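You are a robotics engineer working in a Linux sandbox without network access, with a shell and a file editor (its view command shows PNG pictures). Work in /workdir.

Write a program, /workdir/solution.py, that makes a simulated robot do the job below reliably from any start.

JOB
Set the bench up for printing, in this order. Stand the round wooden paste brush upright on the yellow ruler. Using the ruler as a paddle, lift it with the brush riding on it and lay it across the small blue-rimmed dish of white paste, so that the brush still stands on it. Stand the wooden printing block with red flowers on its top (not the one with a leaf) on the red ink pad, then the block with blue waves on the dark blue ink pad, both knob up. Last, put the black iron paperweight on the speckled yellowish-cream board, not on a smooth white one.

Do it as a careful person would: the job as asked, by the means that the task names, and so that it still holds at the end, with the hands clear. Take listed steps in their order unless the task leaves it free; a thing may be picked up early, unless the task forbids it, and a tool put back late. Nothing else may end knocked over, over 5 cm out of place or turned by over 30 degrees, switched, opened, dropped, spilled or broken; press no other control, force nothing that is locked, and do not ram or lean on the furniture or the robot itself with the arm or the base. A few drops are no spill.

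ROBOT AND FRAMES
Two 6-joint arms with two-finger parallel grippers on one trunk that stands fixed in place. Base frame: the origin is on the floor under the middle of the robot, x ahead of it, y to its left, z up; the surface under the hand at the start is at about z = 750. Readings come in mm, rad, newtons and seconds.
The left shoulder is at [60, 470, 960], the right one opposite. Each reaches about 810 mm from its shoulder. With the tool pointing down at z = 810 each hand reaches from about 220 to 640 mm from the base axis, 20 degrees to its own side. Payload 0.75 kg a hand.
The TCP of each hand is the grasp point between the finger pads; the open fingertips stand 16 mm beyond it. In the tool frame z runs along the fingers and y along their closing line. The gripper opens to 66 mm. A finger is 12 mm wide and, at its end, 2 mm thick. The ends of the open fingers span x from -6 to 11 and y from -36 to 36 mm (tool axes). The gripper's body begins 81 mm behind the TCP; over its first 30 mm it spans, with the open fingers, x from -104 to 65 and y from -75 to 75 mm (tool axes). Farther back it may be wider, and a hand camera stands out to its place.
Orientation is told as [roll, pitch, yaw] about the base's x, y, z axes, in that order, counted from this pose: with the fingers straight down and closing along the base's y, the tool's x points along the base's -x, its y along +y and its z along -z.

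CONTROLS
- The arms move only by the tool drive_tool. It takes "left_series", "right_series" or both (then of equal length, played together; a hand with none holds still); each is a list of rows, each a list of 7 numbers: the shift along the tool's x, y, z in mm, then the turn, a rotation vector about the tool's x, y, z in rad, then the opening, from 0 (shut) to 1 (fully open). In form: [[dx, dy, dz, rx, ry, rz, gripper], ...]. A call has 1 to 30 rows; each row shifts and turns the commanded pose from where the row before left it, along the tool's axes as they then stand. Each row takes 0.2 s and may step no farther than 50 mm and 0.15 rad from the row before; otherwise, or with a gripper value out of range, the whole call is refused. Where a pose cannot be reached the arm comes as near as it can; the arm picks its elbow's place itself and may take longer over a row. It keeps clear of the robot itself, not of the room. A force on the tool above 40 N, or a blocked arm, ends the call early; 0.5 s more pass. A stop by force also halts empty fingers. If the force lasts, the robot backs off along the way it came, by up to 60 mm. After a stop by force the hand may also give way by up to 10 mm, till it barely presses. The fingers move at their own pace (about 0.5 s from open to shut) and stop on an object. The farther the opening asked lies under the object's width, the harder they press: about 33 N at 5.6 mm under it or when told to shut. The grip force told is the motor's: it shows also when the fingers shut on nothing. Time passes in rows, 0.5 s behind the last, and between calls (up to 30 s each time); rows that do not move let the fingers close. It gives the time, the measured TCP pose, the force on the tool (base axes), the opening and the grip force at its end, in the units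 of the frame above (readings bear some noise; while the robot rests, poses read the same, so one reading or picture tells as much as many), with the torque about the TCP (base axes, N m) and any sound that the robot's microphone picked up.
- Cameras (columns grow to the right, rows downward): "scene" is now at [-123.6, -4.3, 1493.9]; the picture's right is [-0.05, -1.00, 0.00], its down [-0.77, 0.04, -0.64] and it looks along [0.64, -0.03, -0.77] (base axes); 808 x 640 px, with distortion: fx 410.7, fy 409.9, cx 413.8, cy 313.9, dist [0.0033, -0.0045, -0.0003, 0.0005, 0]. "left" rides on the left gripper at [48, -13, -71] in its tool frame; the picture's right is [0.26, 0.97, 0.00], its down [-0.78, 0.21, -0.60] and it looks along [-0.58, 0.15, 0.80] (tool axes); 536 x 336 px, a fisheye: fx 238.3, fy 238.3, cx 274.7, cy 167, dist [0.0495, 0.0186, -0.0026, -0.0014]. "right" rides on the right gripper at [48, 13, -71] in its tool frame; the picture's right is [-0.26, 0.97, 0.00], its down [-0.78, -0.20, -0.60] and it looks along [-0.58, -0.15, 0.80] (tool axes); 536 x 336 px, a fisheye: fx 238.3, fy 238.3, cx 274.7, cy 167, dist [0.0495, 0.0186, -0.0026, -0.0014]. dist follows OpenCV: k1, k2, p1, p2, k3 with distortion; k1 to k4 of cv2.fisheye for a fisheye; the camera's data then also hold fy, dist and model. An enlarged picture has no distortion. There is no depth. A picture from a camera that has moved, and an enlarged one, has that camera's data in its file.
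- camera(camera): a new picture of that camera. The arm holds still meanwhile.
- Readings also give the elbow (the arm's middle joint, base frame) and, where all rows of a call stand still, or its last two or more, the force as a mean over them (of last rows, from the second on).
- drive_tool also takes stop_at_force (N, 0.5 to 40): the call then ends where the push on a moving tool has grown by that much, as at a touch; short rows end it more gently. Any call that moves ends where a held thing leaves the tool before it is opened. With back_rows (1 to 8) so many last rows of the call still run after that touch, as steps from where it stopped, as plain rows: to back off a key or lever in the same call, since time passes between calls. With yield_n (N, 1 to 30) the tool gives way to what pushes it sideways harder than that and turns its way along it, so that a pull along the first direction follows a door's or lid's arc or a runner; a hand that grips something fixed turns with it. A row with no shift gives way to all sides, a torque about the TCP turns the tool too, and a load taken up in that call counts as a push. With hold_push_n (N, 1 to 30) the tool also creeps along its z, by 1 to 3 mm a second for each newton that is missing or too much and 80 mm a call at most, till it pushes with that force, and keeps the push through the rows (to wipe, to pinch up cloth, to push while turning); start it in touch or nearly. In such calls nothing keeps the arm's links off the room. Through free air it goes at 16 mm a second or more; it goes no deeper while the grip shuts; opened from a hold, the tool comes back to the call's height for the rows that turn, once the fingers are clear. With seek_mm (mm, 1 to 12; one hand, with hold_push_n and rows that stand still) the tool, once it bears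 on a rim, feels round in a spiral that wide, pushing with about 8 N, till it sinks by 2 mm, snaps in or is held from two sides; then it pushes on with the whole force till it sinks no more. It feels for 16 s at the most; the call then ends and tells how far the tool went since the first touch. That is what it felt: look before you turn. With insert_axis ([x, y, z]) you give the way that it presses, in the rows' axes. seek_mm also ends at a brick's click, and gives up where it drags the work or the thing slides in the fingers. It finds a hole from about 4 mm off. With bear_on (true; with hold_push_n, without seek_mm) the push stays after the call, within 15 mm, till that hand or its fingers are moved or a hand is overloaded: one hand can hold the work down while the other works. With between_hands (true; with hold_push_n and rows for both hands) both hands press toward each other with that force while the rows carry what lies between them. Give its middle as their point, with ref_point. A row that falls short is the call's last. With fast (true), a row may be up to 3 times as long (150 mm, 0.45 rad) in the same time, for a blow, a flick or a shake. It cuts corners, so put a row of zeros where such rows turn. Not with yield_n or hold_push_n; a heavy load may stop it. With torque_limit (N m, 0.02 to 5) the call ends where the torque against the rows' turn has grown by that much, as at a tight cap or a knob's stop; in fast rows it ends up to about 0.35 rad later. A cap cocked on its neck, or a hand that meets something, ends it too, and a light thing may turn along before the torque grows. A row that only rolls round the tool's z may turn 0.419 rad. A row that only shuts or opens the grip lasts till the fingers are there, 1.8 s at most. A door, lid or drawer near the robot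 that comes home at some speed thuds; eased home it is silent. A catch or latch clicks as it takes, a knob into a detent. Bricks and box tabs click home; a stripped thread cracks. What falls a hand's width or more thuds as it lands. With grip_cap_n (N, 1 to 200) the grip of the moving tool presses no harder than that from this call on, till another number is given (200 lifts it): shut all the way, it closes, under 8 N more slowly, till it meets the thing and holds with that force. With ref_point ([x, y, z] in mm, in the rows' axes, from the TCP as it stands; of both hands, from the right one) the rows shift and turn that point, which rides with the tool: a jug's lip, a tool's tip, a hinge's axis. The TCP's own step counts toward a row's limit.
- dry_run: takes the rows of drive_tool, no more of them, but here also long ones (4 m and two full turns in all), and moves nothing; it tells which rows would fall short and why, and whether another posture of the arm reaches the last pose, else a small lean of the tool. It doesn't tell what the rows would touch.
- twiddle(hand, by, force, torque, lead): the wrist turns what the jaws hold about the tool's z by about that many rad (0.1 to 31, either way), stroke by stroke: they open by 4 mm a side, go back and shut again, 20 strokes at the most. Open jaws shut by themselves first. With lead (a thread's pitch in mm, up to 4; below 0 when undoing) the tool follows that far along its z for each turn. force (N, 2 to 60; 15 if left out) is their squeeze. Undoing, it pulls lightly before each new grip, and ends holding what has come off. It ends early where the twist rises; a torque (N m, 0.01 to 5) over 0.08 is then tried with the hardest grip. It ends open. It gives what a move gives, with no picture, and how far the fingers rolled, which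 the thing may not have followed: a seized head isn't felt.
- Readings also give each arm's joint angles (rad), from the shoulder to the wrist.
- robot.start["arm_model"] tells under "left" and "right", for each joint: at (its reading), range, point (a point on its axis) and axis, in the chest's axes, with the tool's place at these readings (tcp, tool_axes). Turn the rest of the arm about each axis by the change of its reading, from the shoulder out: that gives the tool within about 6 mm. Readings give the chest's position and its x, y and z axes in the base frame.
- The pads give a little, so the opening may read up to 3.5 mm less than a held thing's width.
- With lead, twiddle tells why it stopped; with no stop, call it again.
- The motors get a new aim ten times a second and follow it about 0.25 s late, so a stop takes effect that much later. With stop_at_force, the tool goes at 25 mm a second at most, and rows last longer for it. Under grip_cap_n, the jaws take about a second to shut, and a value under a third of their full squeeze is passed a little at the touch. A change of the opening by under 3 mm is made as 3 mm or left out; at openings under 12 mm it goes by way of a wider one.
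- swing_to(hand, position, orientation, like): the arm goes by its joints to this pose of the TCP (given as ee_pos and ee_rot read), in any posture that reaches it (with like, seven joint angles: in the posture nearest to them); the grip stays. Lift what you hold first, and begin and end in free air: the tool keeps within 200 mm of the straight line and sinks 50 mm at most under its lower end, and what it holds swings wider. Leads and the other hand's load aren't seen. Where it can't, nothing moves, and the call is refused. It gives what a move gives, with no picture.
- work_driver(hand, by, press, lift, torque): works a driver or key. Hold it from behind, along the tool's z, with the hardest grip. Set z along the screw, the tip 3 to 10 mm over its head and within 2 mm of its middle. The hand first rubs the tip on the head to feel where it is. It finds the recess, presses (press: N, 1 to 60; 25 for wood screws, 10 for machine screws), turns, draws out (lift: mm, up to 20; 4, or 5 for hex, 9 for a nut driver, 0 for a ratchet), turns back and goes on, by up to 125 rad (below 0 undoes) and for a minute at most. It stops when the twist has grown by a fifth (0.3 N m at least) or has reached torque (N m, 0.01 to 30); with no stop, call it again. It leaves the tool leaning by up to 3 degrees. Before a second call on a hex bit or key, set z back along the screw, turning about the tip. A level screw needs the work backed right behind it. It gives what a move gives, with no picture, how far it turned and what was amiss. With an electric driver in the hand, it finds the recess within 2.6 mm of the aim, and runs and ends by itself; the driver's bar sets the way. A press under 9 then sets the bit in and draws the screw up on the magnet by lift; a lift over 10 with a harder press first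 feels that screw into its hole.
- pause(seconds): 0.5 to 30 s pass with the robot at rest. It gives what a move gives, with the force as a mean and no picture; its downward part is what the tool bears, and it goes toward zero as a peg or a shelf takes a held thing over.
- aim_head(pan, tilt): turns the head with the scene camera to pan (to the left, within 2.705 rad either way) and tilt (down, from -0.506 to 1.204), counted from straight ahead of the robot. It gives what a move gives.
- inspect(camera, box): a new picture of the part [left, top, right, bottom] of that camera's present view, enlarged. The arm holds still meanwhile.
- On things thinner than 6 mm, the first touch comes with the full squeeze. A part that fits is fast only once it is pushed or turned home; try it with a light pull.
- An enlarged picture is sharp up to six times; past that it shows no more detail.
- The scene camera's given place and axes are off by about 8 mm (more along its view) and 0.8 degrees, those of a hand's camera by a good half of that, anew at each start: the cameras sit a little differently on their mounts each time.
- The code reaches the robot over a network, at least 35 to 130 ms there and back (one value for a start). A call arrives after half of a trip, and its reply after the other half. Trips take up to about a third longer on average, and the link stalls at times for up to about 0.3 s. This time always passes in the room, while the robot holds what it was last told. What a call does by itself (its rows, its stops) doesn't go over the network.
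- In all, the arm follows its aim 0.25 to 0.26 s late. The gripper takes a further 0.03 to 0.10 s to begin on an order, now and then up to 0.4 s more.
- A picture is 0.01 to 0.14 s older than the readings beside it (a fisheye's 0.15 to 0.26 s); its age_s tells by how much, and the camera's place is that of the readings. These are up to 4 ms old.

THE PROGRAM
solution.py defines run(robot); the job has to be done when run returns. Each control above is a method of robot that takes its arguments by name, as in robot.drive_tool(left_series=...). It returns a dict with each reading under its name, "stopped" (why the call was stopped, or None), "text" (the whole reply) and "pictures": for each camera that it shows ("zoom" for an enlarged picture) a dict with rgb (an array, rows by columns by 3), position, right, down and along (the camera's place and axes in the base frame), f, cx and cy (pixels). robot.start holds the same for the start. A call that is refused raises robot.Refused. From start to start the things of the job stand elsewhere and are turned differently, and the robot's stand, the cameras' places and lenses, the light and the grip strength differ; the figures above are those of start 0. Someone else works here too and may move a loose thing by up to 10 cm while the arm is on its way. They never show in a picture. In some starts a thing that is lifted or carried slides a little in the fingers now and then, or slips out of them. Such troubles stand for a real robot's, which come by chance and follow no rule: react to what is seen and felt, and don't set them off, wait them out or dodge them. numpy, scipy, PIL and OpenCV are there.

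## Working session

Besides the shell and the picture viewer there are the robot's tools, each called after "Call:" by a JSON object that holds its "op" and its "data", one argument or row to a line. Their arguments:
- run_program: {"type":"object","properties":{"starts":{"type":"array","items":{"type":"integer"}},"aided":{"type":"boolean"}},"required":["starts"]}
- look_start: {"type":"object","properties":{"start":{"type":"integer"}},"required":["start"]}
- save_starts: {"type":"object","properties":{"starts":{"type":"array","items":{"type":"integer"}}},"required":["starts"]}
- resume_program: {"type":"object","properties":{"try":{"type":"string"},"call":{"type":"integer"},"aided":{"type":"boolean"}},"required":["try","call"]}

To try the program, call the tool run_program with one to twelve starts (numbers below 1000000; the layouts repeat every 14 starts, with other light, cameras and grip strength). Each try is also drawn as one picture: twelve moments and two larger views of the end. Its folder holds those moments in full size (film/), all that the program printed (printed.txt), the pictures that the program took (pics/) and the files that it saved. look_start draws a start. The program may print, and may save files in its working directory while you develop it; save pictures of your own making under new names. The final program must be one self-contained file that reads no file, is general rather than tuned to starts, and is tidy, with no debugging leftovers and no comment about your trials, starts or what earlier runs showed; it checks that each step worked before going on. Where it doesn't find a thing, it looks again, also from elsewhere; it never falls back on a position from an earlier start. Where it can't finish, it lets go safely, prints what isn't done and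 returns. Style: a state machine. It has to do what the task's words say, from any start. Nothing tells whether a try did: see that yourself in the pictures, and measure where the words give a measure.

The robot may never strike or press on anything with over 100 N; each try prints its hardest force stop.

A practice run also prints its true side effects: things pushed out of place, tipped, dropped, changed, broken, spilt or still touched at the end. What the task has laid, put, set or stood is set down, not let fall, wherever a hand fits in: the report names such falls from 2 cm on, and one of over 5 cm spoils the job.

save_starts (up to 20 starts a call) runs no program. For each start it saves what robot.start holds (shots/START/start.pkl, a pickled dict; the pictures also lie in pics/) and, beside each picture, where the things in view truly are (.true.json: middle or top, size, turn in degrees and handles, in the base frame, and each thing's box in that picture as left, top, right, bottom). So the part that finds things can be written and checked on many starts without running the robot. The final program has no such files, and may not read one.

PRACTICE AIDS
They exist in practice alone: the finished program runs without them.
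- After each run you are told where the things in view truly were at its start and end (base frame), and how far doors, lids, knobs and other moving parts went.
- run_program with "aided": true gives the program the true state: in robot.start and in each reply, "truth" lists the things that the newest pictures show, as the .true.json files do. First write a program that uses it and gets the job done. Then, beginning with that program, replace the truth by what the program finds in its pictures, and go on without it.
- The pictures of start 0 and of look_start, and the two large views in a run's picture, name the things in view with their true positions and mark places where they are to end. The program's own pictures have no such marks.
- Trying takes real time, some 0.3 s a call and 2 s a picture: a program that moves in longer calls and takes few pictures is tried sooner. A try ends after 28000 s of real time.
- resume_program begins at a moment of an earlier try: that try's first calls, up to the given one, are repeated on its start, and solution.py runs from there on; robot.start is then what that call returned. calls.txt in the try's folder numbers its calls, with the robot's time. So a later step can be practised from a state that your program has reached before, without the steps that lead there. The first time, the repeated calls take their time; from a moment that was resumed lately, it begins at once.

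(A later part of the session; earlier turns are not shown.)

```bash
cd /workdir; cat src/d_arm.py src/e_plan.py
```

```text
# ---------------------------------------------------------------------- arms

FAST, GENTLE, SLOW = 140.0, 70.0, 35.0
TRAVEL = TABLE + 150        # the TCP's height above everything that is set up
TIPS = 16.0                 # how far the fingertips stand beyond the TCP


class Interrupted(Exception):
    """A step cannot go on as planned."""


class Slipped(Interrupted):
    """The load is no longer held well enough to carry it on."""


def at_travel(stance):
    return stance + Arm.RISE * max(0, TRAVEL - stance[2])


def hand_parts(gap):
    """Points on the tapering fingers, their rail, the camera and the bracket opposite, in the tool frame."""
    depths = np.linspace(0, 1, 13)
    finger = np.vstack([lattice([-7 - 15 * d, 0, 9 + 15 * d], [gap / 2, gap / 2 + 3 + min(42, 75 * d)],
                                [TIPS - 97 * d]) for d in depths])
    rail = lattice(np.linspace(-35, 35, 6), np.linspace(-75, 75, 11), [-81, -130])
    lens = lattice([48, 62], [-30, -15, 0, 15, 30], [-68, -110])
    bracket = lattice(np.linspace(-104, -44, 5), [-26, -13, 0, 13, 26], [-90, -140])
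    return [finger, finger * [1, -1, 1], rail, lens, bracket]


class Arm:
    """One arm. Its poses and joint angles are true ones: the readings plus the measured errors.

    It moves between stances: the bearing, radius and height of the TCP about the shoulder,
    the hand's twist from facing outward, and its lean. The joints are soft and stick, so
    every command leads the aim by the sag and by the friction of the way each joint is going.
    """

    JOINTS = [0, 1, 3, 4, 5, 6]
    OPENING = 66.0
    SLOP = np.array([2, 1.5, 2, 4, 4, 8]) / 1000
    RISE = np.array([0, 0, 1.0, 0, 0])

    def __init__(self, robot, side, readings):
        self.robot, self.side, self.readings = robot, side, readings
        model, chest = robot.start["arm_model"][side], np.array(robot.start["chest position"])
        self.zero, self.limits = (np.array(model[key])[self.JOINTS] for key in ("at", "range"))
        self.pivots = np.array(model["point"])[self.JOINTS] + chest
        self.axes = unit(np.array(model["axis"])[self.JOINTS])
        axes = Rotation.from_matrix(np.transpose(model["tool_axes"])).as_matrix()
        self.tool = pose_of(model["tcp"] + chest, axes)
        self.shoulder = self.pivots[1]
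        self.wrist = seen_from(self.tool, self.pivots[4])
        self.lens = np.linalg.inv(self.read_pose()) @ camera_pose(robot.start["pictures"][side])
        self.rest = np.array([0.28 * np.sign(self.shoulder[1]), 250, TABLE + 250, 0, 0])
        self.offsets, self.footing = np.zeros(6), np.zeros(6)
        self.way = np.zeros(6)          # for each joint, from -1 (last went down) to 1 (up)
        self.trim = np.zeros((2, 6))    # learnt lead for going down and for going up
        self.command, self.gap_asked = self.read_pose(), self.OPENING
        self.aim, self.stance = self.joints(), self.stance_of(self.command)

    # kinematics

    def forward(self, joints):
        """The tool's pose by the arm's model, with a point on each joint's axis and the axes."""
        chain, pivots, axes = np.eye(4), [], []
        for pivot, axis, angle in zip(self.pivots, self.axes, joints - self.zero):
            pivots.append(placed(chain, pivot))
            axes.append(chain[:3, :3] @ axis)
            rotation = turn(axis * angle)
            chain = chain @ pose_of(pivot - rotation @ pivot, rotation)
        return chain @ self.tool, np.array(pivots), np.array(axes)

    def inverse(self, pose, joints):
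        """The joint angles near the given ones at which the model reaches the pose."""
        weights = np.array([1, 1, 1, 200, 200, 200.0])
        for _ in range(60):
            now, pivots, axes = self.forward(joints)
            miss = change_between(now, pose) * weights
            if np.abs(miss).max() < 0.01:
                return joints
            jacobian = np.c_[np.cross(axes, now[:3, 3] - pivots), axes] * weights
            step = np.linalg.solve(jacobian @ jacobian.T + 0.1 * np.eye(6), jacobian @ miss)
            joints = joints + step * min(1.0, 0.3 / np.abs(step).max())
        raise Interrupted(f"the {self.side} arm cannot reach there")

    def base(self):
        """Takes the model's poses to true ones: the arm stands off by its footing."""
        return nudged(level_pose(self.shoulder, 0), self.footing) @ level_pose(-self.shoulder, 0)

    def pose_at(self, joints):
        return self.base() @ self.forward(joints)[0]

    def joints_for(self, stance, near):
        return self.inverse(np.linalg.inv(self.base()) @ self.pose_for(stance), near)

    def pose_for(self, stance):
        bearing, radius, height, twist, lean = stance
        position = [*(self.shoulder + radius * heading(bearing))[:2], height]
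        return tool_pose(position, bearing + twist, lean)

    def stance_of(self, pose):
        x, y, _ = pose[:3, 3] - self.shoulder
        bearing, yaw = np.arctan2(y, x), np.arctan2(-pose[0, 1], pose[1, 1])
        lean = np.arctan2(pose[:3, 2] @ heading(yaw), -pose[2, 2])
        return np.array([bearing, np.hypot(x, y), pose[2, 3], wrapped(yaw - bearing), lean])

    def stretch(self, pose):
        """The distance from the shoulder to the wrist."""
        return np.linalg.norm(placed(pose, self.wrist) - self.shoulder)

    # readings

    def read(self, name):
        return np.array(self.readings[f"{self.side}_{name}"])

    def read_pose(self):
        rotation = Rotation.from_euler("xyz", self.read("ee_rot")).as_matrix() @ FINGERS_DOWN
        return pose_of(self.read("ee_pos"), rotation)

    def joints(self):
        return self.inverse(self.read_pose(), self.read("joint angles")[self.JOINTS]) + self.offsets

    def pose(self):
        return self.pose_at(self.joints())

    def gap(self):
        return float(self.read("finger_gap"))

    def parts(self):
        """Points round each convex part of the hand and the forearm."""
        pose, pivots, _ = self.forward(self.joints())
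        cube = lattice(*[[-35, 35]] * 3)
        links = [np.vstack([cube + start, cube + end])
                 for start, end in ((placed(pose, [0, 0, -130]), pivots[4]), (pivots[4], pivots[3]))]
        return [placed(self.pose(), part) for part in hand_parts(self.gap())] + links

    # motion

    def led(self, joints):
        """The pose to command so that the joints come to these angles."""
        out = np.linalg.norm((self.forward(joints)[1][4] - self.shoulder)[:2])
        sag = np.array([0, -0.051 * out, -6, 0, 0, 0]) / 1000
        friction = np.array([1.5, 4.8 + 0.033 * out, 8, 3.3, 4.8, 1.5]) / 1000
        trim = self.trim[0] + (self.trim[1] - self.trim[0]) * (1 + self.way) / 2
        return self.forward(joints - self.offsets + sag + friction * self.way + trim)[0]

    def rows(self, commands):
        steps = [np.linalg.inv(before) @ after for before, after in zip([self.command] + commands, commands)]
        series = [[*change_between(np.eye(4), step).tolist(), self.gap_asked / self.OPENING] for step in steps]
        return {f"{self.side}_series": series}

    def drive(self, commands):
        for first in range(0, len(commands), 30):
            some = commands[first:first + 30]
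            try:
                self.readings.update(self.robot.drive_tool(**self.rows(some)))
                self.command, trouble = some[-1], self.readings["stopped"]
            except self.robot.Refused as refusal:
                self.readings.update(self.robot.pause(seconds=0.5))
                trouble = str(refusal)
            if trouble:
                self.command = self.read_pose()
                self.aim_here()
                raise Interrupted(trouble)

    def aim_here(self):
        self.aim, self.stance, self.way = self.joints(), self.stance_of(self.pose()), np.zeros(6)

    def can_follow(self, stances):
        """Whether the arm gets through these stances, clear of its limits, a straight wrist and the robot."""
        joints, commands = self.aim, []
        try:
            for start, end in zip([self.stance] + stances, stances):
                for stance in np.linspace(start, end, 4)[1:]:
                    joints = self.joints_for(stance, joints)
                    read = joints - self.offsets
                    if np.r_[read - self.limits[:, 0], self.limits[:, 1] - read].min() < 0.05 or read[4] < 0.18:
                        return False
                    commands.append(self.led(joints))
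            return "fall short" not in self.robot.dry_run(**self.rows(commands))["text"]
        except (Interrupted, self.robot.Refused):
            return False

    def swing_to_rest(self):
        """Go to the rest stance by the joints; this also sets the commanded pose exactly."""
        self.way, self.trim = np.zeros(6), np.zeros((2, 6))
        joints = self.joints_for(self.rest, self.zero)
        command = self.led(joints)
        angles = Rotation.from_matrix(command[:3, :3] @ FINGERS_DOWN).as_euler("xyz")
        try:
            self.readings.update(self.robot.swing_to(hand=self.side, position=command[:3, 3].tolist(),
                                                     orientation=angles.tolist()))
        except self.robot.Refused as refusal:
            raise Interrupted(str(refusal))
        self.command, self.aim, self.stance = command, joints, self.rest

    def move(self, goal, speed):
        """Go to a stance, easing in and out; speed is the mean one, in mm/s."""
        start, commands = self.stance, []
        turned = np.hypot(goal[0] + goal[3] - start[0] - start[3], goal[4] - start[4])
        span = max(np.linalg.norm((goal - start)[:3] * [max(start[1], goal[1]), 1, 1]), 330 * turned)
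        for share in np.linspace(0, 1, int(span / (0.2 * speed)) + 3)[1:]:
            self.stance = start + (goal - start) * share * share * (3 - 2 * share)
            joints = self.joints_for(self.stance, self.aim)
            self.way = np.clip(self.way + (joints - self.aim) / 0.0015, -1, 1)
            self.aim = joints
            commands.append(self.led(joints))
        self.drive(commands)

    def rise(self, height, speed):
        self.move(self.stance + self.RISE * height, speed)

    def settle(self, tolerance=1.5):
        """Work off what the last move fell short by. Tells how far off the tool is left."""
        for rounds_left in range(5, -1, -1):
            miss = self.aim - self.joints()
            change = change_between(self.pose(), self.pose_at(self.aim))
            off = max(np.linalg.norm(change[:3]), 130 * np.linalg.norm(change[3:]))
            note("      s", round(off, 1), (miss * 1000).round(), self.way.round(1))
            if off < tolerance or not rounds_left:
                return off
            wrong = np.abs(miss) > self.SLOP
            self.trim += 0.8 * miss * wrong * [self.way < -0.5, self.way > 0.5]
            self.way = np.where(wrong, np.sign(miss), self.way)
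            self.drive([self.led(self.aim)] * 2)

    def reach(self, stance):
        self.move(stance, SLOW)
        if self.settle() > 5:
            raise Interrupted(f"the {self.side} hand does not get to its place")

    def lower_to_touch(self, expected):
        """Go down in small steps till the tool stops following, and then stop pressing."""
        lag = self.pose()[2, 3] - self.stance[2]
        while self.stance[2] > expected - 14:
            self.rise(-2, 30)
            height = self.pose()[2, 3]
            note("    touch", round(height - expected, 1), round(height - self.stance[2] - lag, 1))
            if height - self.stance[2] - lag > (3.5 if height < expected + 3 else 7):
                self.aim_here()
                self.drive([self.led(self.aim)] * 2)
                return
        raise Interrupted("nothing is felt under the hand")

    def set_gap(self, gap):
        self.gap_asked = min(gap, self.OPENING)
        self.drive([self.command] * 3)

    def park(self):
        """Go straight up till the hand is clear of everything, and then to rest."""
        if self.stance[2] < TRAVEL - 1:
            self.rise(min(30, TRAVEL - self.stance[2]), SLOW)
            self.move(at_travel(self.stance), GENTLE)
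        if not np.allclose(self.stance, self.rest):
            self.gap_asked = self.OPENING
            self.move(self.rest, FAST)
            self.swing_to_rest()


# ------------------------------------------------------------------ planning

PLATE_FRONT, PLATE_TOP = 180.0, 838.0       # the plate that the arms stand on
REACH = 580.0                               # from shoulder to wrist, short of a straight elbow
TWIST = 2.9
MARGINS = (4, 12, 24)
CLEARANCE = 10.0                            # over what is passed on the way
DEEP = 12.0                                 # how far the fingertips reach below the ruler in a firm grip
RAISE = DEEP + 7                            # how far one hand raises the ruler for the other


def solid(thing):
    """Points round each convex part of a thing where it stands."""
    return [placed(thing.pose, np.vstack([part, part * [1, 1, 0]])) for part in thing.parts]


def cells(points):
    index = np.rint((points[..., :2] - BENCH[0, 0, :2]) / CELL).astype(np.int32)
    return np.clip(index, 0, np.array(BENCH.shape[:2], np.int32) - 1)


def clutter_in(views, things):
    """The heights to assume over the bench for the robot's plate and for all that is not known."""
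    foreign = np.zeros(BENCH.shape[:2], bool)
    for view in views:
        for thing in things:
            for part in solid(thing):
                view.hide(part)
        foreign |= colours("white wave blue navy grey dark green yellow")[view.labels_at(BENCH + 10 * UP)]
    heights = TABLE + 38.0 * ndimage.binary_opening(foreign, np.ones((4, 4)))
    heights[BENCH[..., 0] <= PLATE_FRONT] = PLATE_TOP
    return heights


class Ground:
    """The height of what stands on the bench, widened by each of the margins."""

    def __init__(self, clutter, things):
        heights = clutter.astype(np.float32)
        for thing in things:
            for part in solid(thing):
                top = np.zeros_like(heights)
                cv2.fillConvexPoly(top, cv2.convexHull(cells(part)[:, ::-1].copy()), float(part[:, 2].max()))
                heights = np.maximum(heights, top)
        sizes = [(2 * int(margin / CELL) + 1,) * 2 for margin in MARGINS]
        self.heights = np.dstack([cv2.dilate(heights, cv2.getStructuringElement(cv2.MORPH_ELLIPSE, size))
                                  for size in sizes])

    def overlap(self, points):
        """For each margin, how deep the points reach into the ground; 0 or less where they do not."""
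        rows, columns = cells(points).T
        return (self.heights[rows, columns] - np.maximum(points[:, 2:], TABLE)).max(0)


def ruler_grips(deep, lever):
    """Ways to take the ruler by its edges: a cost, and the tool's pose in the ruler's frame.

    The very tips, upright, are not trusted far beyond the lever. A deep grip may lean outward.
    """
    places = (72, 86, 105, 125, 134, 143) if deep else (30, 50, 56, 62, 70, 80, 86, 105)
    for along, side, yaw, lean in itertools.product(places, (1, -1), (0, np.pi), (0, 0.33) if deep else [0]):
        strain = ((along - 95) / 30) ** 2 if deep else (along / lever) ** 5
        tips = tool_pose([along * side, 0, -DEEP * deep], yaw, -lean * side * np.cos(yaw))
        yield strain + 2 * lean, tips @ level_pose(-UP * TIPS, 0)


def knob_grips(thing, arm):
    """Ways to take a thing by its knob or handle: a cost, and the tool's pose in the thing's frame."""
    bearing = arm.stance_of(thing.pose)[0]
    for lean, twist in itertools.product(np.arange(0, 1.1, 0.15), np.arange(-1.6, 1.7, 0.4)):
        pose = tool_pose(thing.position + UP * thing.grip.height, bearing + twist, lean)
        yield 1.5 * lean, np.linalg.inv(thing.pose) @ pose @ level_pose(-UP * thing.grip.beyond, 0)


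def goals_on(thing, support):
    """Poses for a thing on the middle of a support, and a cost: a square one is best set square."""
    middle, square = support.position + UP * support.seat, thing.period and support.period
    for step in range(0, 360, 5 if thing.name == "ruler" else 15):
        yield 2.0 * bool(square and step % 90), level_pose(middle, yaw_of(support.pose) + np.radians(step))


def goals_on_bench(wish):
    """Poses on the bare bench; the nearer to the wished point, the cheaper."""
    places = lattice(range(270, 471, 20), range(-300, 301, 50), [TABLE])
    for place, step in itertools.product(places, range(0, 360, 15)):
        yield 1 + np.linalg.norm((place - wish)[:2]) / 40, level_pose(place, np.radians(step))


@dataclass
class Plan:
    arm: Arm
    thing: Thing
    support: Thing          # None for the bare bench
    grip: np.ndarray        # the tool's pose in the thing's frame
    goal: np.ndarray = None
    route: list = None      # the thing's poses between the take and the set-down
    heir: "Plan" = None     # the plan of the other hand, if that takes the thing over
    cost: float = 0.0

    def stance_at(self, pose):
        """The hand's stance with the thing at a pose, but with the fingertips no lower than the bench."""
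        stance = self.arm.stance_of(pose @ self.grip)
        return stance + Arm.RISE * max(0, TABLE + TIPS - stance[2])

    def turned(self):
        """The angle by which the hand turns between the take and the set-down."""
        return (self.stance_at(self.goal) - self.stance_at(self.thing.pose)) @ [1, 0, 0, 1, 0]

    def turn_cost(self):
        return 0.3 * abs(self.turned()) * (1 + abs(self.turned()))

    def hands(self):
        return [self.heir, self] if self.heir else [self]

    def feasible(self):
        stances = [self.stance_at(pose) for pose in (self.thing.pose, *self.route, self.goal)]
        return self.arm.can_follow([at_travel(stances[0]), *stances, at_travel(stances[-1])])


class Planner:
    """Chooses the hand, the grip, the final turn and the route for moving one thing.

    On the bench only the very fingertips get at the thin ruler. With two_hands, one hand raises
    it a little in that way, and the other takes it over in a firm grip and carries it.
    """

    def __init__(self, arms, things, clutter, lever, thing, support, two_hands=False):
        self.arms, self.lever, self.thing, self.support, self.two_hands = arms, lever, thing, support, two_hands
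        riders = [other for other in things if stands_on(other, thing)]
        staying = [other for other in things if other is not thing and other not in riders]
        self.riders, self.ground = Ground(np.full_like(clutter, TABLE), riders), Ground(clutter, staying)
        self.around = Ground(clutter, [other for other in staying if other is not support])
        self.foot, self.hand = thing.parts[0] * [1, 1, 0], np.vstack(hand_parts(thing.grip.opening))
        self.pinches = list(self.takes(deep=False)) if two_hands else []

    def room_cost(self, tool, ground):
        """The cost of the room left round the hand; infinite where it would touch."""
        touches = ground.overlap(placed(tool, self.hand)) > 0
        return np.inf if touches[0] else touches @ [0, 3, 1]

    def hand_cost(self, plan, pose):
        """The cost of the hand's stance with the thing at a pose; infinite where it does not work."""
        arm, tool = plan.arm, pose @ plan.grip
        stretch, twist = arm.stretch(tool), abs(arm.stance_of(tool)[3])
        above = arm.stretch(shifted(tool, UP * (TRAVEL - tool[2, 3])))
        if stretch > REACH or above > REACH + 18 or twist > TWIST:
            return np.inf
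        return (max(0, stretch - 490) / 40) ** 2 + 0.3 * twist + self.room_cost(tool, self.ground)

    def goal_cost(self, goal):
        """The cost of the room left round the thing; it should not even hang over anything."""
        foot = placed(goal, self.foot)
        if self.around.overlap(foot)[0] > 0:
            return np.inf
        return (self.around.overlap(foot * [1, 1, 0]) > 0) @ [20, 3, 1.5]

    def takes(self, deep=None):
        """The grips of either hand that keep clear of what rides on the thing, and their cost."""
        if deep is None:
            deep = self.two_hands or raised(self.thing.pose)
        for arm in self.arms:
            grips = ruler_grips(deep, self.lever) if self.thing.name == "ruler" else knob_grips(self.thing, arm)
            for cost, grip in grips:
                cost += self.room_cost(self.thing.pose @ grip, self.riders)
                if cost < np.inf:
                    yield cost, Plan(arm, self.thing, self.support, grip)

    def opening(self, plan):
        """The cost of beginning a plan, and the pinch that raises the thing for it, if any."""
        pose = plan.thing.pose

        def own_end(hand):
            return pose[1, 0] * np.sign(hand.grip[0, 3] * hand.arm.shoulder[1]) > 0.7

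        def room(hand):
            return (placed(hand.grip, self.hand)[:, 0] * np.sign(hand.grip[0, 3])).min()

        if not self.two_hands:
            return self.hand_cost(plan, pose), None
        cost = self.hand_cost(plan, shifted(pose, UP * RAISE)) if own_end(plan) else np.inf
        choices = [(cost + more + self.hand_cost(pinch, pose), pinch) for more, pinch in self.pinches
                   if cost < np.inf and pinch.arm is not plan.arm and own_end(pinch) and room(pinch) + room(plan) > 30]
        return cheapest(choices + [(np.inf, None)])[0]

    def endings(self, plan, goals):
        """The plan with each goal that works, and the cost."""
        for cost, goal in goals:
            cost += self.hand_cost(plan, goal)
            if cost < np.inf:
                yield cost, replace(plan, goal=goal)

    def free(self, goals):
        return [pair for pair in ((cost + self.goal_cost(goal), goal) for cost, goal in goals) if pair[0] < np.inf]

    def find_route(self, plan):
        """Give the plan the lowest way round or over what stands between. Tells its cost."""
        arm, source, first = plan.arm, plan.thing.pose, []
        under_plate = PLATE_FRONT + 25 - placed(source, self.foot)[:, 0].min()
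        if under_plate > 0:
            first = [shifted(source, [out, 0, RAISE]) for out in (0, under_plate)]
            source = shifted(source, [under_plate, 0, 0])
        start, end = plan.stance_at(source), plan.stance_at(plan.goal)
        sag = 4 + 0.03 * np.linalg.norm((self.foot - plan.grip[:3, 3])[:, :2], axis=1, keepdims=True)
        moving = np.vstack(hand_parts(self.thing.grip.width) + [seen_from(plan.grip, self.foot - UP * sag)])
        moving = moving[placed(arm.pose_for(start), moving)[:, 2] < start[2] + 110]
        middle, turned = (source + plan.goal)[:3, 3] / 2, plan.turned()
        vias = lattice(*[[0, -70, 70, -140, 140]] * 2, [0, -0.5, 0.5] if self.thing.name == "ruler" else [0])
        detours = np.linalg.norm(vias * [0.01, 0.01, 1], axis=1)
        best, lowest, resting = np.inf, max(start[2], end[2]) + CLEARANCE, (source @ plan.grip)[2, 3]
        for detour, (x, y, early) in cheapest(zip(detours, vias)):
            if detour + lift_cost(lowest - resting) >= best:
                break
            via = plan.stance_at(level_pose(middle + [x, y, 0], yaw_of(source) + (0.5 + early) * turned))
            corners = np.array([start, via, end] if detour else [start, end])
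            corners[:, 2] = lowest
            swept = np.vstack([placed(arm.pose_for(stance), moving)
                               for leg in zip(corners, corners[1:]) for stance in np.linspace(*leg, 18)])
            corners[:, 2] += max(0, self.ground.overlap(swept)[1] + CLEARANCE)
            cost = detour + lift_cost(corners[0, 2] - resting)
            tools = [arm.pose_for(corner) for corner in corners]
            if cost < best and max(map(arm.stretch, tools)) < REACH + 10 and np.abs(corners[:, 3]).max() < TWIST:
                best, plan.route = cost, first + [tool @ np.linalg.inv(plan.grip) for tool in tools]
        return best

    def workable(self, choices, limit=np.inf):
        """Of these plans, those that the arms can follow, made complete and the cheapest first."""
        for cost, plan in cheapest((cost + self.find_route(plan), plan) for cost, plan in choices if cost < limit):
            pinch = self.opening(plan)[1]
            if pinch:
                plan = Plan(pinch.arm, plan.thing, None, pinch.grip, goal=plan.thing.pose, route=[], heir=plan)
            if cost < limit and all(hand.feasible() for hand in plan.hands()):
                yield replace(plan, cost=cost)

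    def best(self, goals, held=None, limit=np.inf):
        """The cheapest plan under the limit, or None. A plan under way keeps its grip."""
        goals, sorts = cheapest(self.free(goals))[:150], defaultdict(list)
        for cost, take in [(0, replace(held, support=self.support, heir=None))] if held else self.takes():
            cost += 0 if held else self.opening(take)[0]
            for more, plan in self.endings(take, goals if cost < np.inf else []):
                sort = plan.arm, round(plan.grip[0, 3] / 150), round(plan.grip[0, 2], 1), round(plan.turned() / 0.4)
                sorts[sort].append((cost + more + plan.turn_cost(), plan))
        varied = cheapest(choice for sort in sorts.values() for choice in cheapest(sort)[:2])[:40]
        plan = next(self.workable(varied, limit), None)
        note("  plan", plan and round(plan.cost, 1), plan and describe(plan))
        return plan

    def stopovers(self, limit=np.inf):
        """Poses on the bench from which the thing can be taken on to its support, and the whole cost."""
        goals = self.free(goals_on(self.thing, self.support))
        stops = cheapest(self.free(goals_on_bench(self.thing.position)))[:300]
        for arm in self.arms:
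            onward = cheapest((cost + more, plan) for cost, take in self.takes() if take.arm is arm
                              for more, plan in cheapest(self.endings(take, goals))[:1])[:14]
            plans = [(cost + more, replace(plan, thing=replace(self.thing, pose=stop)))
                     for cost, stop in stops for more, plan in onward if cost + more < limit]
            plans = cheapest((cost + self.opening(plan)[0] + plan.turn_cost(), plan) for cost, plan in plans)
            for plan in itertools.islice(self.workable(plans[:50], limit), 8):
                yield plan.cost, plan.thing.pose


def cheapest(choices):
    return sorted(choices, key=lambda choice: choice[0])


def lift_cost(height):
    """The higher a thing is carried, the worse it is if it slips."""
    return (height / 18) ** 2


def raised(pose):
    """Whether a thing at this pose leaves room for the fingertips below it."""
    return pose[2, 3] > TABLE + RAISE


def stands_on(thing, support):
    return bool(support.seat and abs(thing.position[2] - support.position[2] - support.seat) < 0.5
                and support.covers(thing.position))
```

```bash
cd /workdir; cat src/f_job.py dev/debug.py
```

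```text
# ----------------------------------------------------------------------- job

@dataclass
class Step:
    thing: str
    support: str
    slack: tuple            # how far the two middles may be apart, along and across

    def __str__(self):
        return f"the {self.thing} on the {self.support}"


STEPS = [Step("brush", "ruler", (22, 9)), Step("ruler", "dish", (20, 20)),
         Step("flower block", "red pad", (13, 13)), Step("wave block", "blue pad", (13, 13)),
         Step("paperweight", "cream board", (25, 25))]
MOST_TRIES = 7
MOST_TROUBLES = 20
HOVER = 14.0
PLATE = lattice([0, PLATE_FRONT + 3], [-700, 700], [PLATE_TOP])


class Job:
    """The state machine. Each state is a method that returns the next one."""

    def __init__(self, robot):
        self.robot, self.readings = robot, dict(robot.start)
        self.arms = [Arm(robot, side, self.readings) for side in ("left", "right")]
        self.head = Camera("scene")
        self.eyes = {arm.side: Camera(arm.side, arm) for arm in self.arms}
        self.things = {thing.name: thing for thing in known_things()}
        self.brush, self.ruler, self.dish = (self.things[name] for name in ("brush", "ruler", "dish"))
        self.wide = self.tiles = self.clutter = self.plan = self.taken_from = None
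        self.calibrated = self.looked_around = False
        self.load = {}          # what the hand carries, with its pose in the gripped thing's frame
        self.doubted = {}       # for each thing, the place from which it last seemed to be gone
        self.lever = 52.0       # how far from the ruler's middle the fingertips alone are trusted with it
        self.tries = Counter()

    def run(self):
        state = self.prepare
        while state:
            note("state", state.__name__)
            try:
                state = state()
            except Interrupted as trouble:
                print(f"In state {state.__name__}: {trouble}")
                state = self.let_go if isinstance(trouble, Slipped) else self.recover
                if not self.may_try("recovery", 2 * MOST_TROUBLES):
                    state = self.finish

    def may_try(self, what, most=MOST_TRIES):
        self.tries[what] += 1
        return self.tries[what] <= most

    # looking

    def found(self):
        return [thing for thing in self.things.values() if thing.pose is not None]

    def carried(self):
        """The parts of the load that hide things. The ruler is left open to view."""
        return [part for thing in self.load if thing is not self.ruler for part in solid(thing)]

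    def head_view(self, low, high):
        """An enlarged picture of the bench between two corners, with the robot marked as unseen."""
        self.wide.update()
        pixels = self.wide.project(lattice(*zip(low, high), [TABLE, TABLE + 60]))
        corners = np.clip([pixels.min(0), pixels.max(0)], 0, self.wide.labels.shape[::-1]).astype(int)
        picture = self.robot.inspect(camera="scene", box=corners.ravel().tolist())["pictures"]["zoom"]
        return View(self.head, picture, [PLATE, *self.arms[0].parts(), *self.arms[1].parts(), *self.carried()])

    def head_tiles(self):
        return [self.head_view((210, y - 240), (700, y + 240)) for y in (-380, 0, 380)]

    def hand_views(self, arms, hide_fingers=True):
        self.readings.update(self.robot.pause(seconds=0.5))
        return [View(self.eyes[arm.side], self.robot.camera(camera=arm.side)["pictures"][arm.side],
                     self.carried() + (arm.parts()[:2] if hide_fingers else [])) for arm in arms]

    def plan_views(self, hide_fingers=True):
        return self.hand_views([hand.arm for hand in self.plan.hands()], hide_fingers)

    def heights_for(self, thing):
        """A function that tells at what height the thing would stand at given points."""
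        order = list(self.things.values())
        supports = [other for other in order[:order.index(thing)]
                    if other.seat and other.pose is not None and other not in self.load]
        return lambda points: np.max([np.full(len(points), TABLE)] + [
            other.covers(points) * (other.position[2] + other.seat) for other in supports], axis=0)

    def locate(self, thing, views, spots=SPOTS):
        """Put a thing where the views show it; where they do not, its pose is None."""
        for _ in range(4):
            thing.pose, score = max((search(thing, view, spots, self.heights_for(thing)) for view in views),
                                    key=lambda pair: pair[1])
            if score < (0.55 if thing.seat else 0.78):
                note("    unseen", thing.name, round(score, 2))
                break
            spots = spots[np.linalg.norm((spots - thing.position)[:, :2], axis=1) > 60]
            view = max(views, key=lambda view: Sighting(view, thing, 4).share(4))
            share = refine(thing, [view], level_spreads(thing, 10))
            sharp, blank = edge_counts(thing, [view])
            note("    locate", thing.name, round(score, 2), round(share, 2), sharp, blank, error_of(thing))
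            outlined = share > 0.2 and sharp >= max(8, 1.5 * blank * bool(thing.seat))
            if outlined and (thing.name != "cream board" or speckled(thing, view)):
                return
        thing.pose = None

    def scan(self):
        """Find all the things anew with the head camera."""
        self.tiles = self.head_tiles()
        for thing in self.things.values():
            self.locate(thing, self.tiles)

    def moved_things(self):
        """Look past the hand and from it for the things whose edges are gone from where they were."""
        views, moved = self.head_tiles() + self.plan_views(), []
        for thing in sorted(reversed(self.found()), key=lambda thing: thing not in self.load):
            found_again = np.linalg.norm(thing.position - self.doubted.get(thing, 0)) < 3
            sharp, blank = (0, 0) if thing in self.load or found_again else edge_counts(thing, views)
            note("      e", thing.name, sharp, blank)
            if blank > max(3, sharp):
                note("    moved", thing.name, sharp, blank)
                moved.insert(0, thing)
            for view, part in itertools.product(views, solid(thing)):
                view.hide(part)
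        return moved

    def photograph(self, arm, points):
        """Hand pictures of places on the bench, each from two sides."""
        views = []
        stances = sorted((arm.stance_of(tool_pose(point, 0)) for point in points), key=lambda stance: stance[0])
        for index, (stance, twist) in enumerate(itertools.product(stances, (-0.9, 0.9))):
            lean, yaw = 0.45 * ((index + index // 2) % 2), stance[0] + twist
            position = arm.pose_for(stance)[:3, 3] - heading(yaw) * (30 + 200 * lean)
            stance = arm.stance_of(tool_pose([max(position[0], 260), position[1], TRAVEL + 5], yaw, lean))
            while arm.stretch(arm.pose_for(stance)) > REACH - 30:
                stance[1] -= 10
            if arm.can_follow([stance]):
                arm.move(stance, FAST)
                views += self.hand_views([arm])
        arm.move(arm.rest, FAST)
        return views

    def holds(self, step):
        thing, support = self.things[step.thing], self.things[step.support]
        if thing.pose is None or support.pose is None or not stands_on(thing, support):
            return False
        frame, other = (support, thing) if support.period else (thing, support)
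        return (np.abs(seen_from(frame.pose, other.position)[:2]) < step.slack).all()

    # holding

    def place_load(self):
        pose = self.plan.arm.pose() @ np.linalg.inv(self.plan.grip)
        for thing, own in self.load.items():
            thing.pose = pose @ own

    def check_grip(self):
        """Make sure that the load is still in the hand, and note where it is now."""
        arm, thing = self.plan.arm, self.plan.thing
        note("    gap", arm.gap(), arm.read("finger_force"))
        if not thing.grip.holds(arm.gap()):
            self.load = {}
            raise Interrupted(f"the hand does not hold the {thing.name}")
        self.place_load()

    def check_load(self):
        """Check the grip, and measure how the ruler lies in it: it may droop."""
        self.check_grip()
        if self.plan.thing is self.ruler:
            middle = self.ruler.position[:2]
            views = [self.head_view(middle - 170, middle + 170), *self.plan_views(hide_fingers=False)]
            refine(self.ruler, views, [4, 4, 8, 0, 0.05, 0.03], (10, 5, 2.5, 1.5))
            sharp, blank = edge_counts(self.ruler, views)
            note("    track", sharp, blank, tracked(self, views))
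            grip = np.linalg.inv(self.ruler.pose) @ self.plan.arm.pose()
            if blank > max(3, sharp) or placed(grip, UP * TIPS)[2] > 10:
                raise Slipped("the ruler has slipped in the fingers")
            self.plan.grip = grip
            self.place_load()

    # planning

    def planner(self, thing, support):
        return Planner(self.arms, self.found(), self.clutter, self.lever, thing, support)

    def plan_paddle(self):
        """Two hands lift the ruler with the brush on it, unless it is better laid elsewhere first."""
        brush, ruler = self.brush, self.ruler
        if self.dish.pose is None:
            return None
        bare = not stands_on(brush, ruler)
        if bare:
            brush = replace(brush, pose=shifted(ruler.pose, UP * ruler.seat))
        things = [brush if thing is self.brush else thing for thing in self.found()]
        paddle = Planner(self.arms, things, self.clutter, self.lever, ruler, self.dish, two_hands=True)
        plan = None if raised(ruler.pose) else paddle.best(goals_on(ruler, self.dish))
        if (bare or not plan) and self.tries["stopover"] < 3:
            limit = plan.cost if plan else np.inf
            stopover = self.planner(ruler, None).best(paddle.stopovers(limit), limit=limit)
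            self.tries["stopover"] += bool(stopover)
            return stopover or plan
        return plan

    def plan_step(self, thing, support):
        """The move that does a step, or else one that makes it possible."""
        if thing is self.brush:
            plan = self.plan_paddle()
            if plan and not plan.heir:
                return plan
            if raised(support.pose):        # the brush has to ride, so the ruler goes back to the bench
                return self.planner(support, None).best(goals_on_bench(support.position))
        if thing is self.ruler and not raised(thing.pose) and self.tries["ruler"] < MOST_TRIES - 1:
            plan = self.plan_paddle()
            if plan:
                return plan
        direct = self.planner(thing, support)
        return direct.best(goals_on(thing, support)) or self.planner(thing, None).best(direct.stopovers())

    # states

    def prepare(self):
        for arm in self.arms:
            arm.swing_to_rest()
        self.robot.aim_head(pan=0.0, tilt=0.95)
        self.wide = View(self.head, self.robot.camera(camera="scene")["pictures"]["scene"])
        return self.survey

    def survey(self):
        self.scan()
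        self.looked_around = False
        return self.choose if self.calibrated else self.calibrate

    def calibrate(self):
        """Measure the errors of the arms and the cameras against the things that stay put."""
        if not self.may_try("calibration", 3):
            return self.finish
        marks, views = [thing.position for thing in self.found() if thing.period or thing.seat], []
        for arm in self.arms:
            views += self.photograph(arm, sorted(marks, key=lambda mark: np.linalg.norm(mark - arm.shoulder))[:4])
        before = {thing: thing.position for thing in self.found()}
        self.scan()
        steady = [thing for thing in self.found()
                  if thing in before and np.linalg.norm(thing.position - before[thing]) < 2]
        self.calibrated = len(steady) > 3 and fit_errors(self.tiles, views, steady)
        return self.survey

    def look_around(self):
        """Seek what the head camera does not show with the hand cameras."""
        self.looked_around = True
        views = []
        for arm in self.arms:
            side = np.sign(arm.shoulder[1])
            views += self.photograph(arm, lattice([330, 540], [60 * side, 340 * side], [TABLE]))
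        self.tiles = self.head_tiles()
        for thing in self.things.values():
            self.locate(thing, self.tiles)
            if thing.pose is None and views:
                self.locate(thing, views)
        return self.choose

    def choose(self):
        """Plan the first step that does not hold."""
        if len(self.found()) < len(self.things) and not self.looked_around:
            return self.look_around
        step = next((step for step in STEPS if not self.holds(step)), None)
        if step is None or self.tries["recovery"] > MOST_TROUBLES or not self.may_try(step.thing):
            return self.finish
        thing, support = self.things[step.thing], self.things[step.support]
        if thing.pose is None or support.pose is None:
            return self.finish
        note("STEP", step)
        self.clutter = clutter_in(self.tiles, self.found())
        self.plan = self.plan_step(thing, support)
        return self.approach if self.plan else self.finish

    def approach(self):
        thing = self.plan.thing
        top = max(part[:, 2].max() for part in solid(thing))
        for hand in self.plan.hands():
            hand.arm.gap_asked = thing.grip.opening
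            hand.arm.move(at_travel(hand.stance_at(thing.pose)), FAST)
        for hand in self.plan.hands():
            hand.arm.rise(min(top + 35, TRAVEL) - hand.arm.stance[2], GENTLE)
            hand.arm.settle()
        probe(self, self.plan.arm, "approach")
        for thing in self.moved_things():
            self.doubted[thing] = thing.position
            raise Interrupted(f"the {thing.name} is not where it was")
        return self.take

    def take(self):
        plan, thing = self.plan, self.plan.thing
        if plan.heir:
            plan.heir.arm.reach(plan.heir.stance_at(shifted(thing.pose, UP * RAISE)))
        stance = plan.stance_at(thing.pose)
        if stance[2] < TABLE + TIPS + 5:
            plan.arm.reach(stance + Arm.RISE * 8)
            plan.arm.lower_to_touch(stance[2])
            plan.arm.rise(-2, SLOW)         # the tips stay on the bench while they close
        else:
            plan.arm.reach(stance)
        plan.arm.set_gap(0)
        self.taken_from = thing.pose
        self.load = {other: np.linalg.inv(thing.pose) @ other.pose for other in self.found()
                     if other is thing or stands_on(other, thing)}
        self.check_grip()
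        return self.hand_over if plan.heir else self.carry

    def hand_over(self):
        """Raise the ruler between the open fingers of the other hand, which then takes it over."""
        giver, heir, short = self.plan.arm, self.plan.heir, RAISE
        for _ in range(3):
            giver.rise(short, SLOW)
            giver.settle()
            self.check_load()
            short = DEEP + seen_from(self.ruler.pose, placed(heir.arm.pose(), [0, 0, TIPS]))[2]
            note("    short", short)
            if not 2.5 < short < 9:
                break
        if short > 4:
            self.lever *= 0.75
            raise Interrupted("the ruler does not rise between the other hand's fingers")
        heir.arm.set_gap(0)
        if not self.ruler.grip.holds(heir.arm.gap()):
            raise Interrupted("the other hand does not get hold of the ruler")
        heir.grip = np.linalg.inv(self.ruler.pose) @ heir.arm.pose()
        self.plan = heir
        giver.set_gap(self.ruler.grip.opening)
        giver.park()
        return self.carry

    def carry(self):
        plan, arm = self.plan, self.plan.arm
        for index, pose in enumerate(plan.route):
            self.check_load()
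            arm.move(plan.stance_at(pose), GENTLE if index else SLOW)
            arm.settle(3)
        return self.set_down

    def set_down(self):
        plan, arm = self.plan, self.plan.arm
        self.check_load()
        arm.move(plan.stance_at(plan.goal) + Arm.RISE * HOVER, SLOW)
        arm.settle()
        self.check_load()
        probe(self, arm, "set_down")
        if self.moved_things():
            return self.redirect
        if plan.thing is self.ruler and raised(plan.goal):
            arm.move(plan.stance_at(plan.goal), SLOW / 2)       # pressing beside the dish would tip it
        else:
            arm.lower_to_touch(plan.stance_at(plan.goal)[2])
        return self.release

    def redirect(self):
        """Plan anew with the load in the hand: to its support, or else back to the bench."""
        plan = self.plan
        if not self.may_try("redirection"):
            return self.let_go
        self.check_load()
        moved, views = self.moved_things(), self.head_tiles() + self.plan_views()
        for thing in moved:
            self.doubted[thing] = thing.position
            self.locate(thing, views, SPOTS[np.linalg.norm((SPOTS - thing.position)[:, :2], axis=1) < 150])
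        new = None
        if plan.support and plan.support.pose is not None:
            new = self.planner(plan.thing, plan.support).best(goals_on(plan.thing, plan.support), plan)
        back = [(0, self.taken_from), *goals_on_bench(self.taken_from[:3, 3])]
        new = new or self.planner(plan.thing, None).best(back, plan)
        self.plan = new or plan
        return self.carry if new else self.let_go

    def let_go(self):
        """Set the load down right where it is."""
        self.load = {}
        self.plan.arm.lower_to_touch(max(TABLE + self.plan.grip[2, 3], TABLE + TIPS))
        return self.release

    def release(self):
        probe(self, self.plan.arm)
        self.plan.arm.set_gap(self.plan.thing.grip.opening)
        self.load = {}
        return self.withdraw

    def withdraw(self):
        for arm in self.arms:
            arm.park()
        return self.survey

    def recover(self):
        """Go on with the load if there is one; else clear the bench and start over from what is seen."""
        for arm in self.arms if self.plan else []:
            if not (self.load and arm is self.plan.arm):
                arm.set_gap(max(arm.gap_asked, self.plan.thing.grip.opening))
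                arm.park()
        if self.load:
            return self.let_go if self.plan.heir else self.redirect
        return self.withdraw if self.wide else self.prepare

    def finish(self):
        missing = [str(step) for step in STEPS if not self.holds(step)]
        print("Not done: " + "; ".join(missing) + "." if missing else "The bench is set up.")
        return None


def run(robot):
    Job(robot).run()


# ---- development only
import pickle,time
np.set_printoptions(precision=2,suppress=True,linewidth=200)
TN={'dish':'dish of rice paste','red pad':'red pigment pad','blue pad':'indigo pigment pad','cream board':'rough cream art board','ruler':'ruler','flower block':'plum printing block','wave block':'wave printing block','paperweight':'iron paperweight','brush':'round paste brush'}
RECORD=True;LOG=[];TRUTH={};NOW=[0.0]
def note(*a): LOG.append(f'{NOW[0]:6.1f} '+' '.join(str(np.round(x,2) if isinstance(x,float) else x) for x in a))
def error_of(thing):
    t=TRUTH.get(TN[thing.name])
    return (thing.position-[*t['centre'][:2],t['foot_top_z'][0]]).round(1) if t else thing.position.round(1)
REC=[]
def pack(v):
    return dict(jpg=cv2.imencode('.jpg',v.rgb.astype(np.uint8)[...,::-1],[1,96])[1].tobytes(),pose=v.pose.copy(),focal=v.focal,centre=v.centre,fisheye=v.fisheye,bloom=v.camera.bloom.copy())
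def probe(job,arm,tag=''):
    view=job.hand_views([arm])[0]; plan=job.plan
    if RECORD and tag:
        heads={t.name:pack(job.head_view(t.position[:2]-170,t.position[:2]+170)) for t in ([plan.thing] if tag=='approach' else [])+([plan.support] if plan.support else [])}
        REC.append(dict(t=NOW[0],tag=tag,hand=pack(view),heads=heads,side=arm.side,tool=arm.pose(),gap=arm.gap(),parts={a.side:a.parts() for a in job.arms},poses={t.name:t.pose for t in job.found()},load=[t.name for t in job.load],thing=plan.thing.name,truth=dict(TRUTH)))
    things=[t for t in job.found() if t not in job.load and np.linalg.norm(t.position-view.pose[:3,3])<400]
    P=view.pose.copy()
    for reach in(6,3):
        S=[Sighting(view,t,reach) for t in things]; adjust(S,[(view.slack,[2]*3+[.005]*3)],reach/5)
    T=arm.pose(); t=TRUTH.get(TN[job.plan.thing.name])
    note('    probe',change_between(T,view.pose@np.linalg.inv(P)@T)[:3],sum(len(s.points) for s in S),'miss',change_between(arm.pose_for(arm.stance),T)[:3],'F',arm.read('contact_force'),t and (t['centre'],t['tilt']))
def describe(plan):
    out=[]
    for p in plan.hands():
        a,b=p.stance_at(p.thing.pose),p.stance_at(p.goal)
        out.append(f"{p.thing.name[:5]} {p.arm.side[0]} lean{a[4]:.2f} tw{a[3]:.1f},{b[3]:.1f} s{p.arm.stretch(p.arm.pose_for(a)):.0f},{p.arm.stretch(p.arm.pose_for(b)):.0f}"+(f" h{p.route[-1][2,3]-TABLE:.0f} n{len(p.route)}" if p.route else '')+(f" d{p.grip[0,3]:.0f}" if p.thing.name=='ruler' else '')+('' if p.support or p.heir else f" STOP{p.goal[:2,3].round()} {np.degrees(yaw_of(p.goal)):.0f}"))
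    return ' + '.join(out)
def tracked(job,views):
    r=job.ruler; t=TRUTH.get('ruler'); g=np.linalg.inv(r.pose)@job.plan.arm.pose()
    if RECORD: REC.append(dict(t=NOW[0],tag='track',views=[pack(v) for v in views],labels=[cv2.imencode('.png',v.labels)[1].tobytes() for v in views],pose=r.pose,truth=dict(TRUTH),tool=job.plan.arm.pose(),grip=job.plan.grip))
    return f"z{r.position[2]+1.25:.1f} pitch{np.degrees(r.pose[2,0]*-np.sign(g[0,3])):.1f} roll{np.degrees(r.pose[2,1]):.1f} grip{g[:3,3].round(1)} n{[len(Sighting(v,r,3).points) for v in views]} true {t and (t['centre'][2],t['tilt'])}"
class Spy:
    def __init__(s,r):
        s._r=r; s.start=dict(r.start); s.Refused=r.Refused; s.job=None
        if 'left' not in (s.start.get('pictures') or {}): s.start['pictures']={k:r.camera(camera=k)['pictures'][k] for k in('left','right')}
    def held(s): return [TN[t.name] for t in s.job.load]+([TN[s.job.plan.thing.name]] if s.job.plan and s.job.plan.arm.gap_asked==0 else []) if s.job else []
    def __getattr__(s,n):
        f=getattr(s._r,n)
        def g(**k):
            r=f(**k); NOW[0]=r.get('t',NOW[0])
            for t in r.get('truth') or []:
                o=TRUTH.get(t['name']); TRUTH[t['name']]=t
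                if o and 'blank' not in t['name'] and np.linalg.norm(np.subtract(o['centre'],t['centre']))>4 and t['name'] not in s.held(): note('  TRUEMOVE',t['name'],o['centre'],o['yaw'],'->',t['centre'],t['yaw'],t['tilt'])
            if r.get('stopped'): note('  STOP',r['text'][:300])
            if n=='dry_run' and 'every row' not in r['text']: note('  DRY',r['text'][:200])
            return r
        return g
_print=print
def print(*a): note('PRINT',*a); _print(f'{NOW[0]:.0f}',*a)
def run(robot):
    spy=Spy(robot); spy.job=Job(spy)
    try: spy.job.run()
    finally:
        open('log.txt','w').write('\n'.join(LOG)+'\n')
        if REC: pickle.dump(REC,open('rec.pkl','wb'))
```

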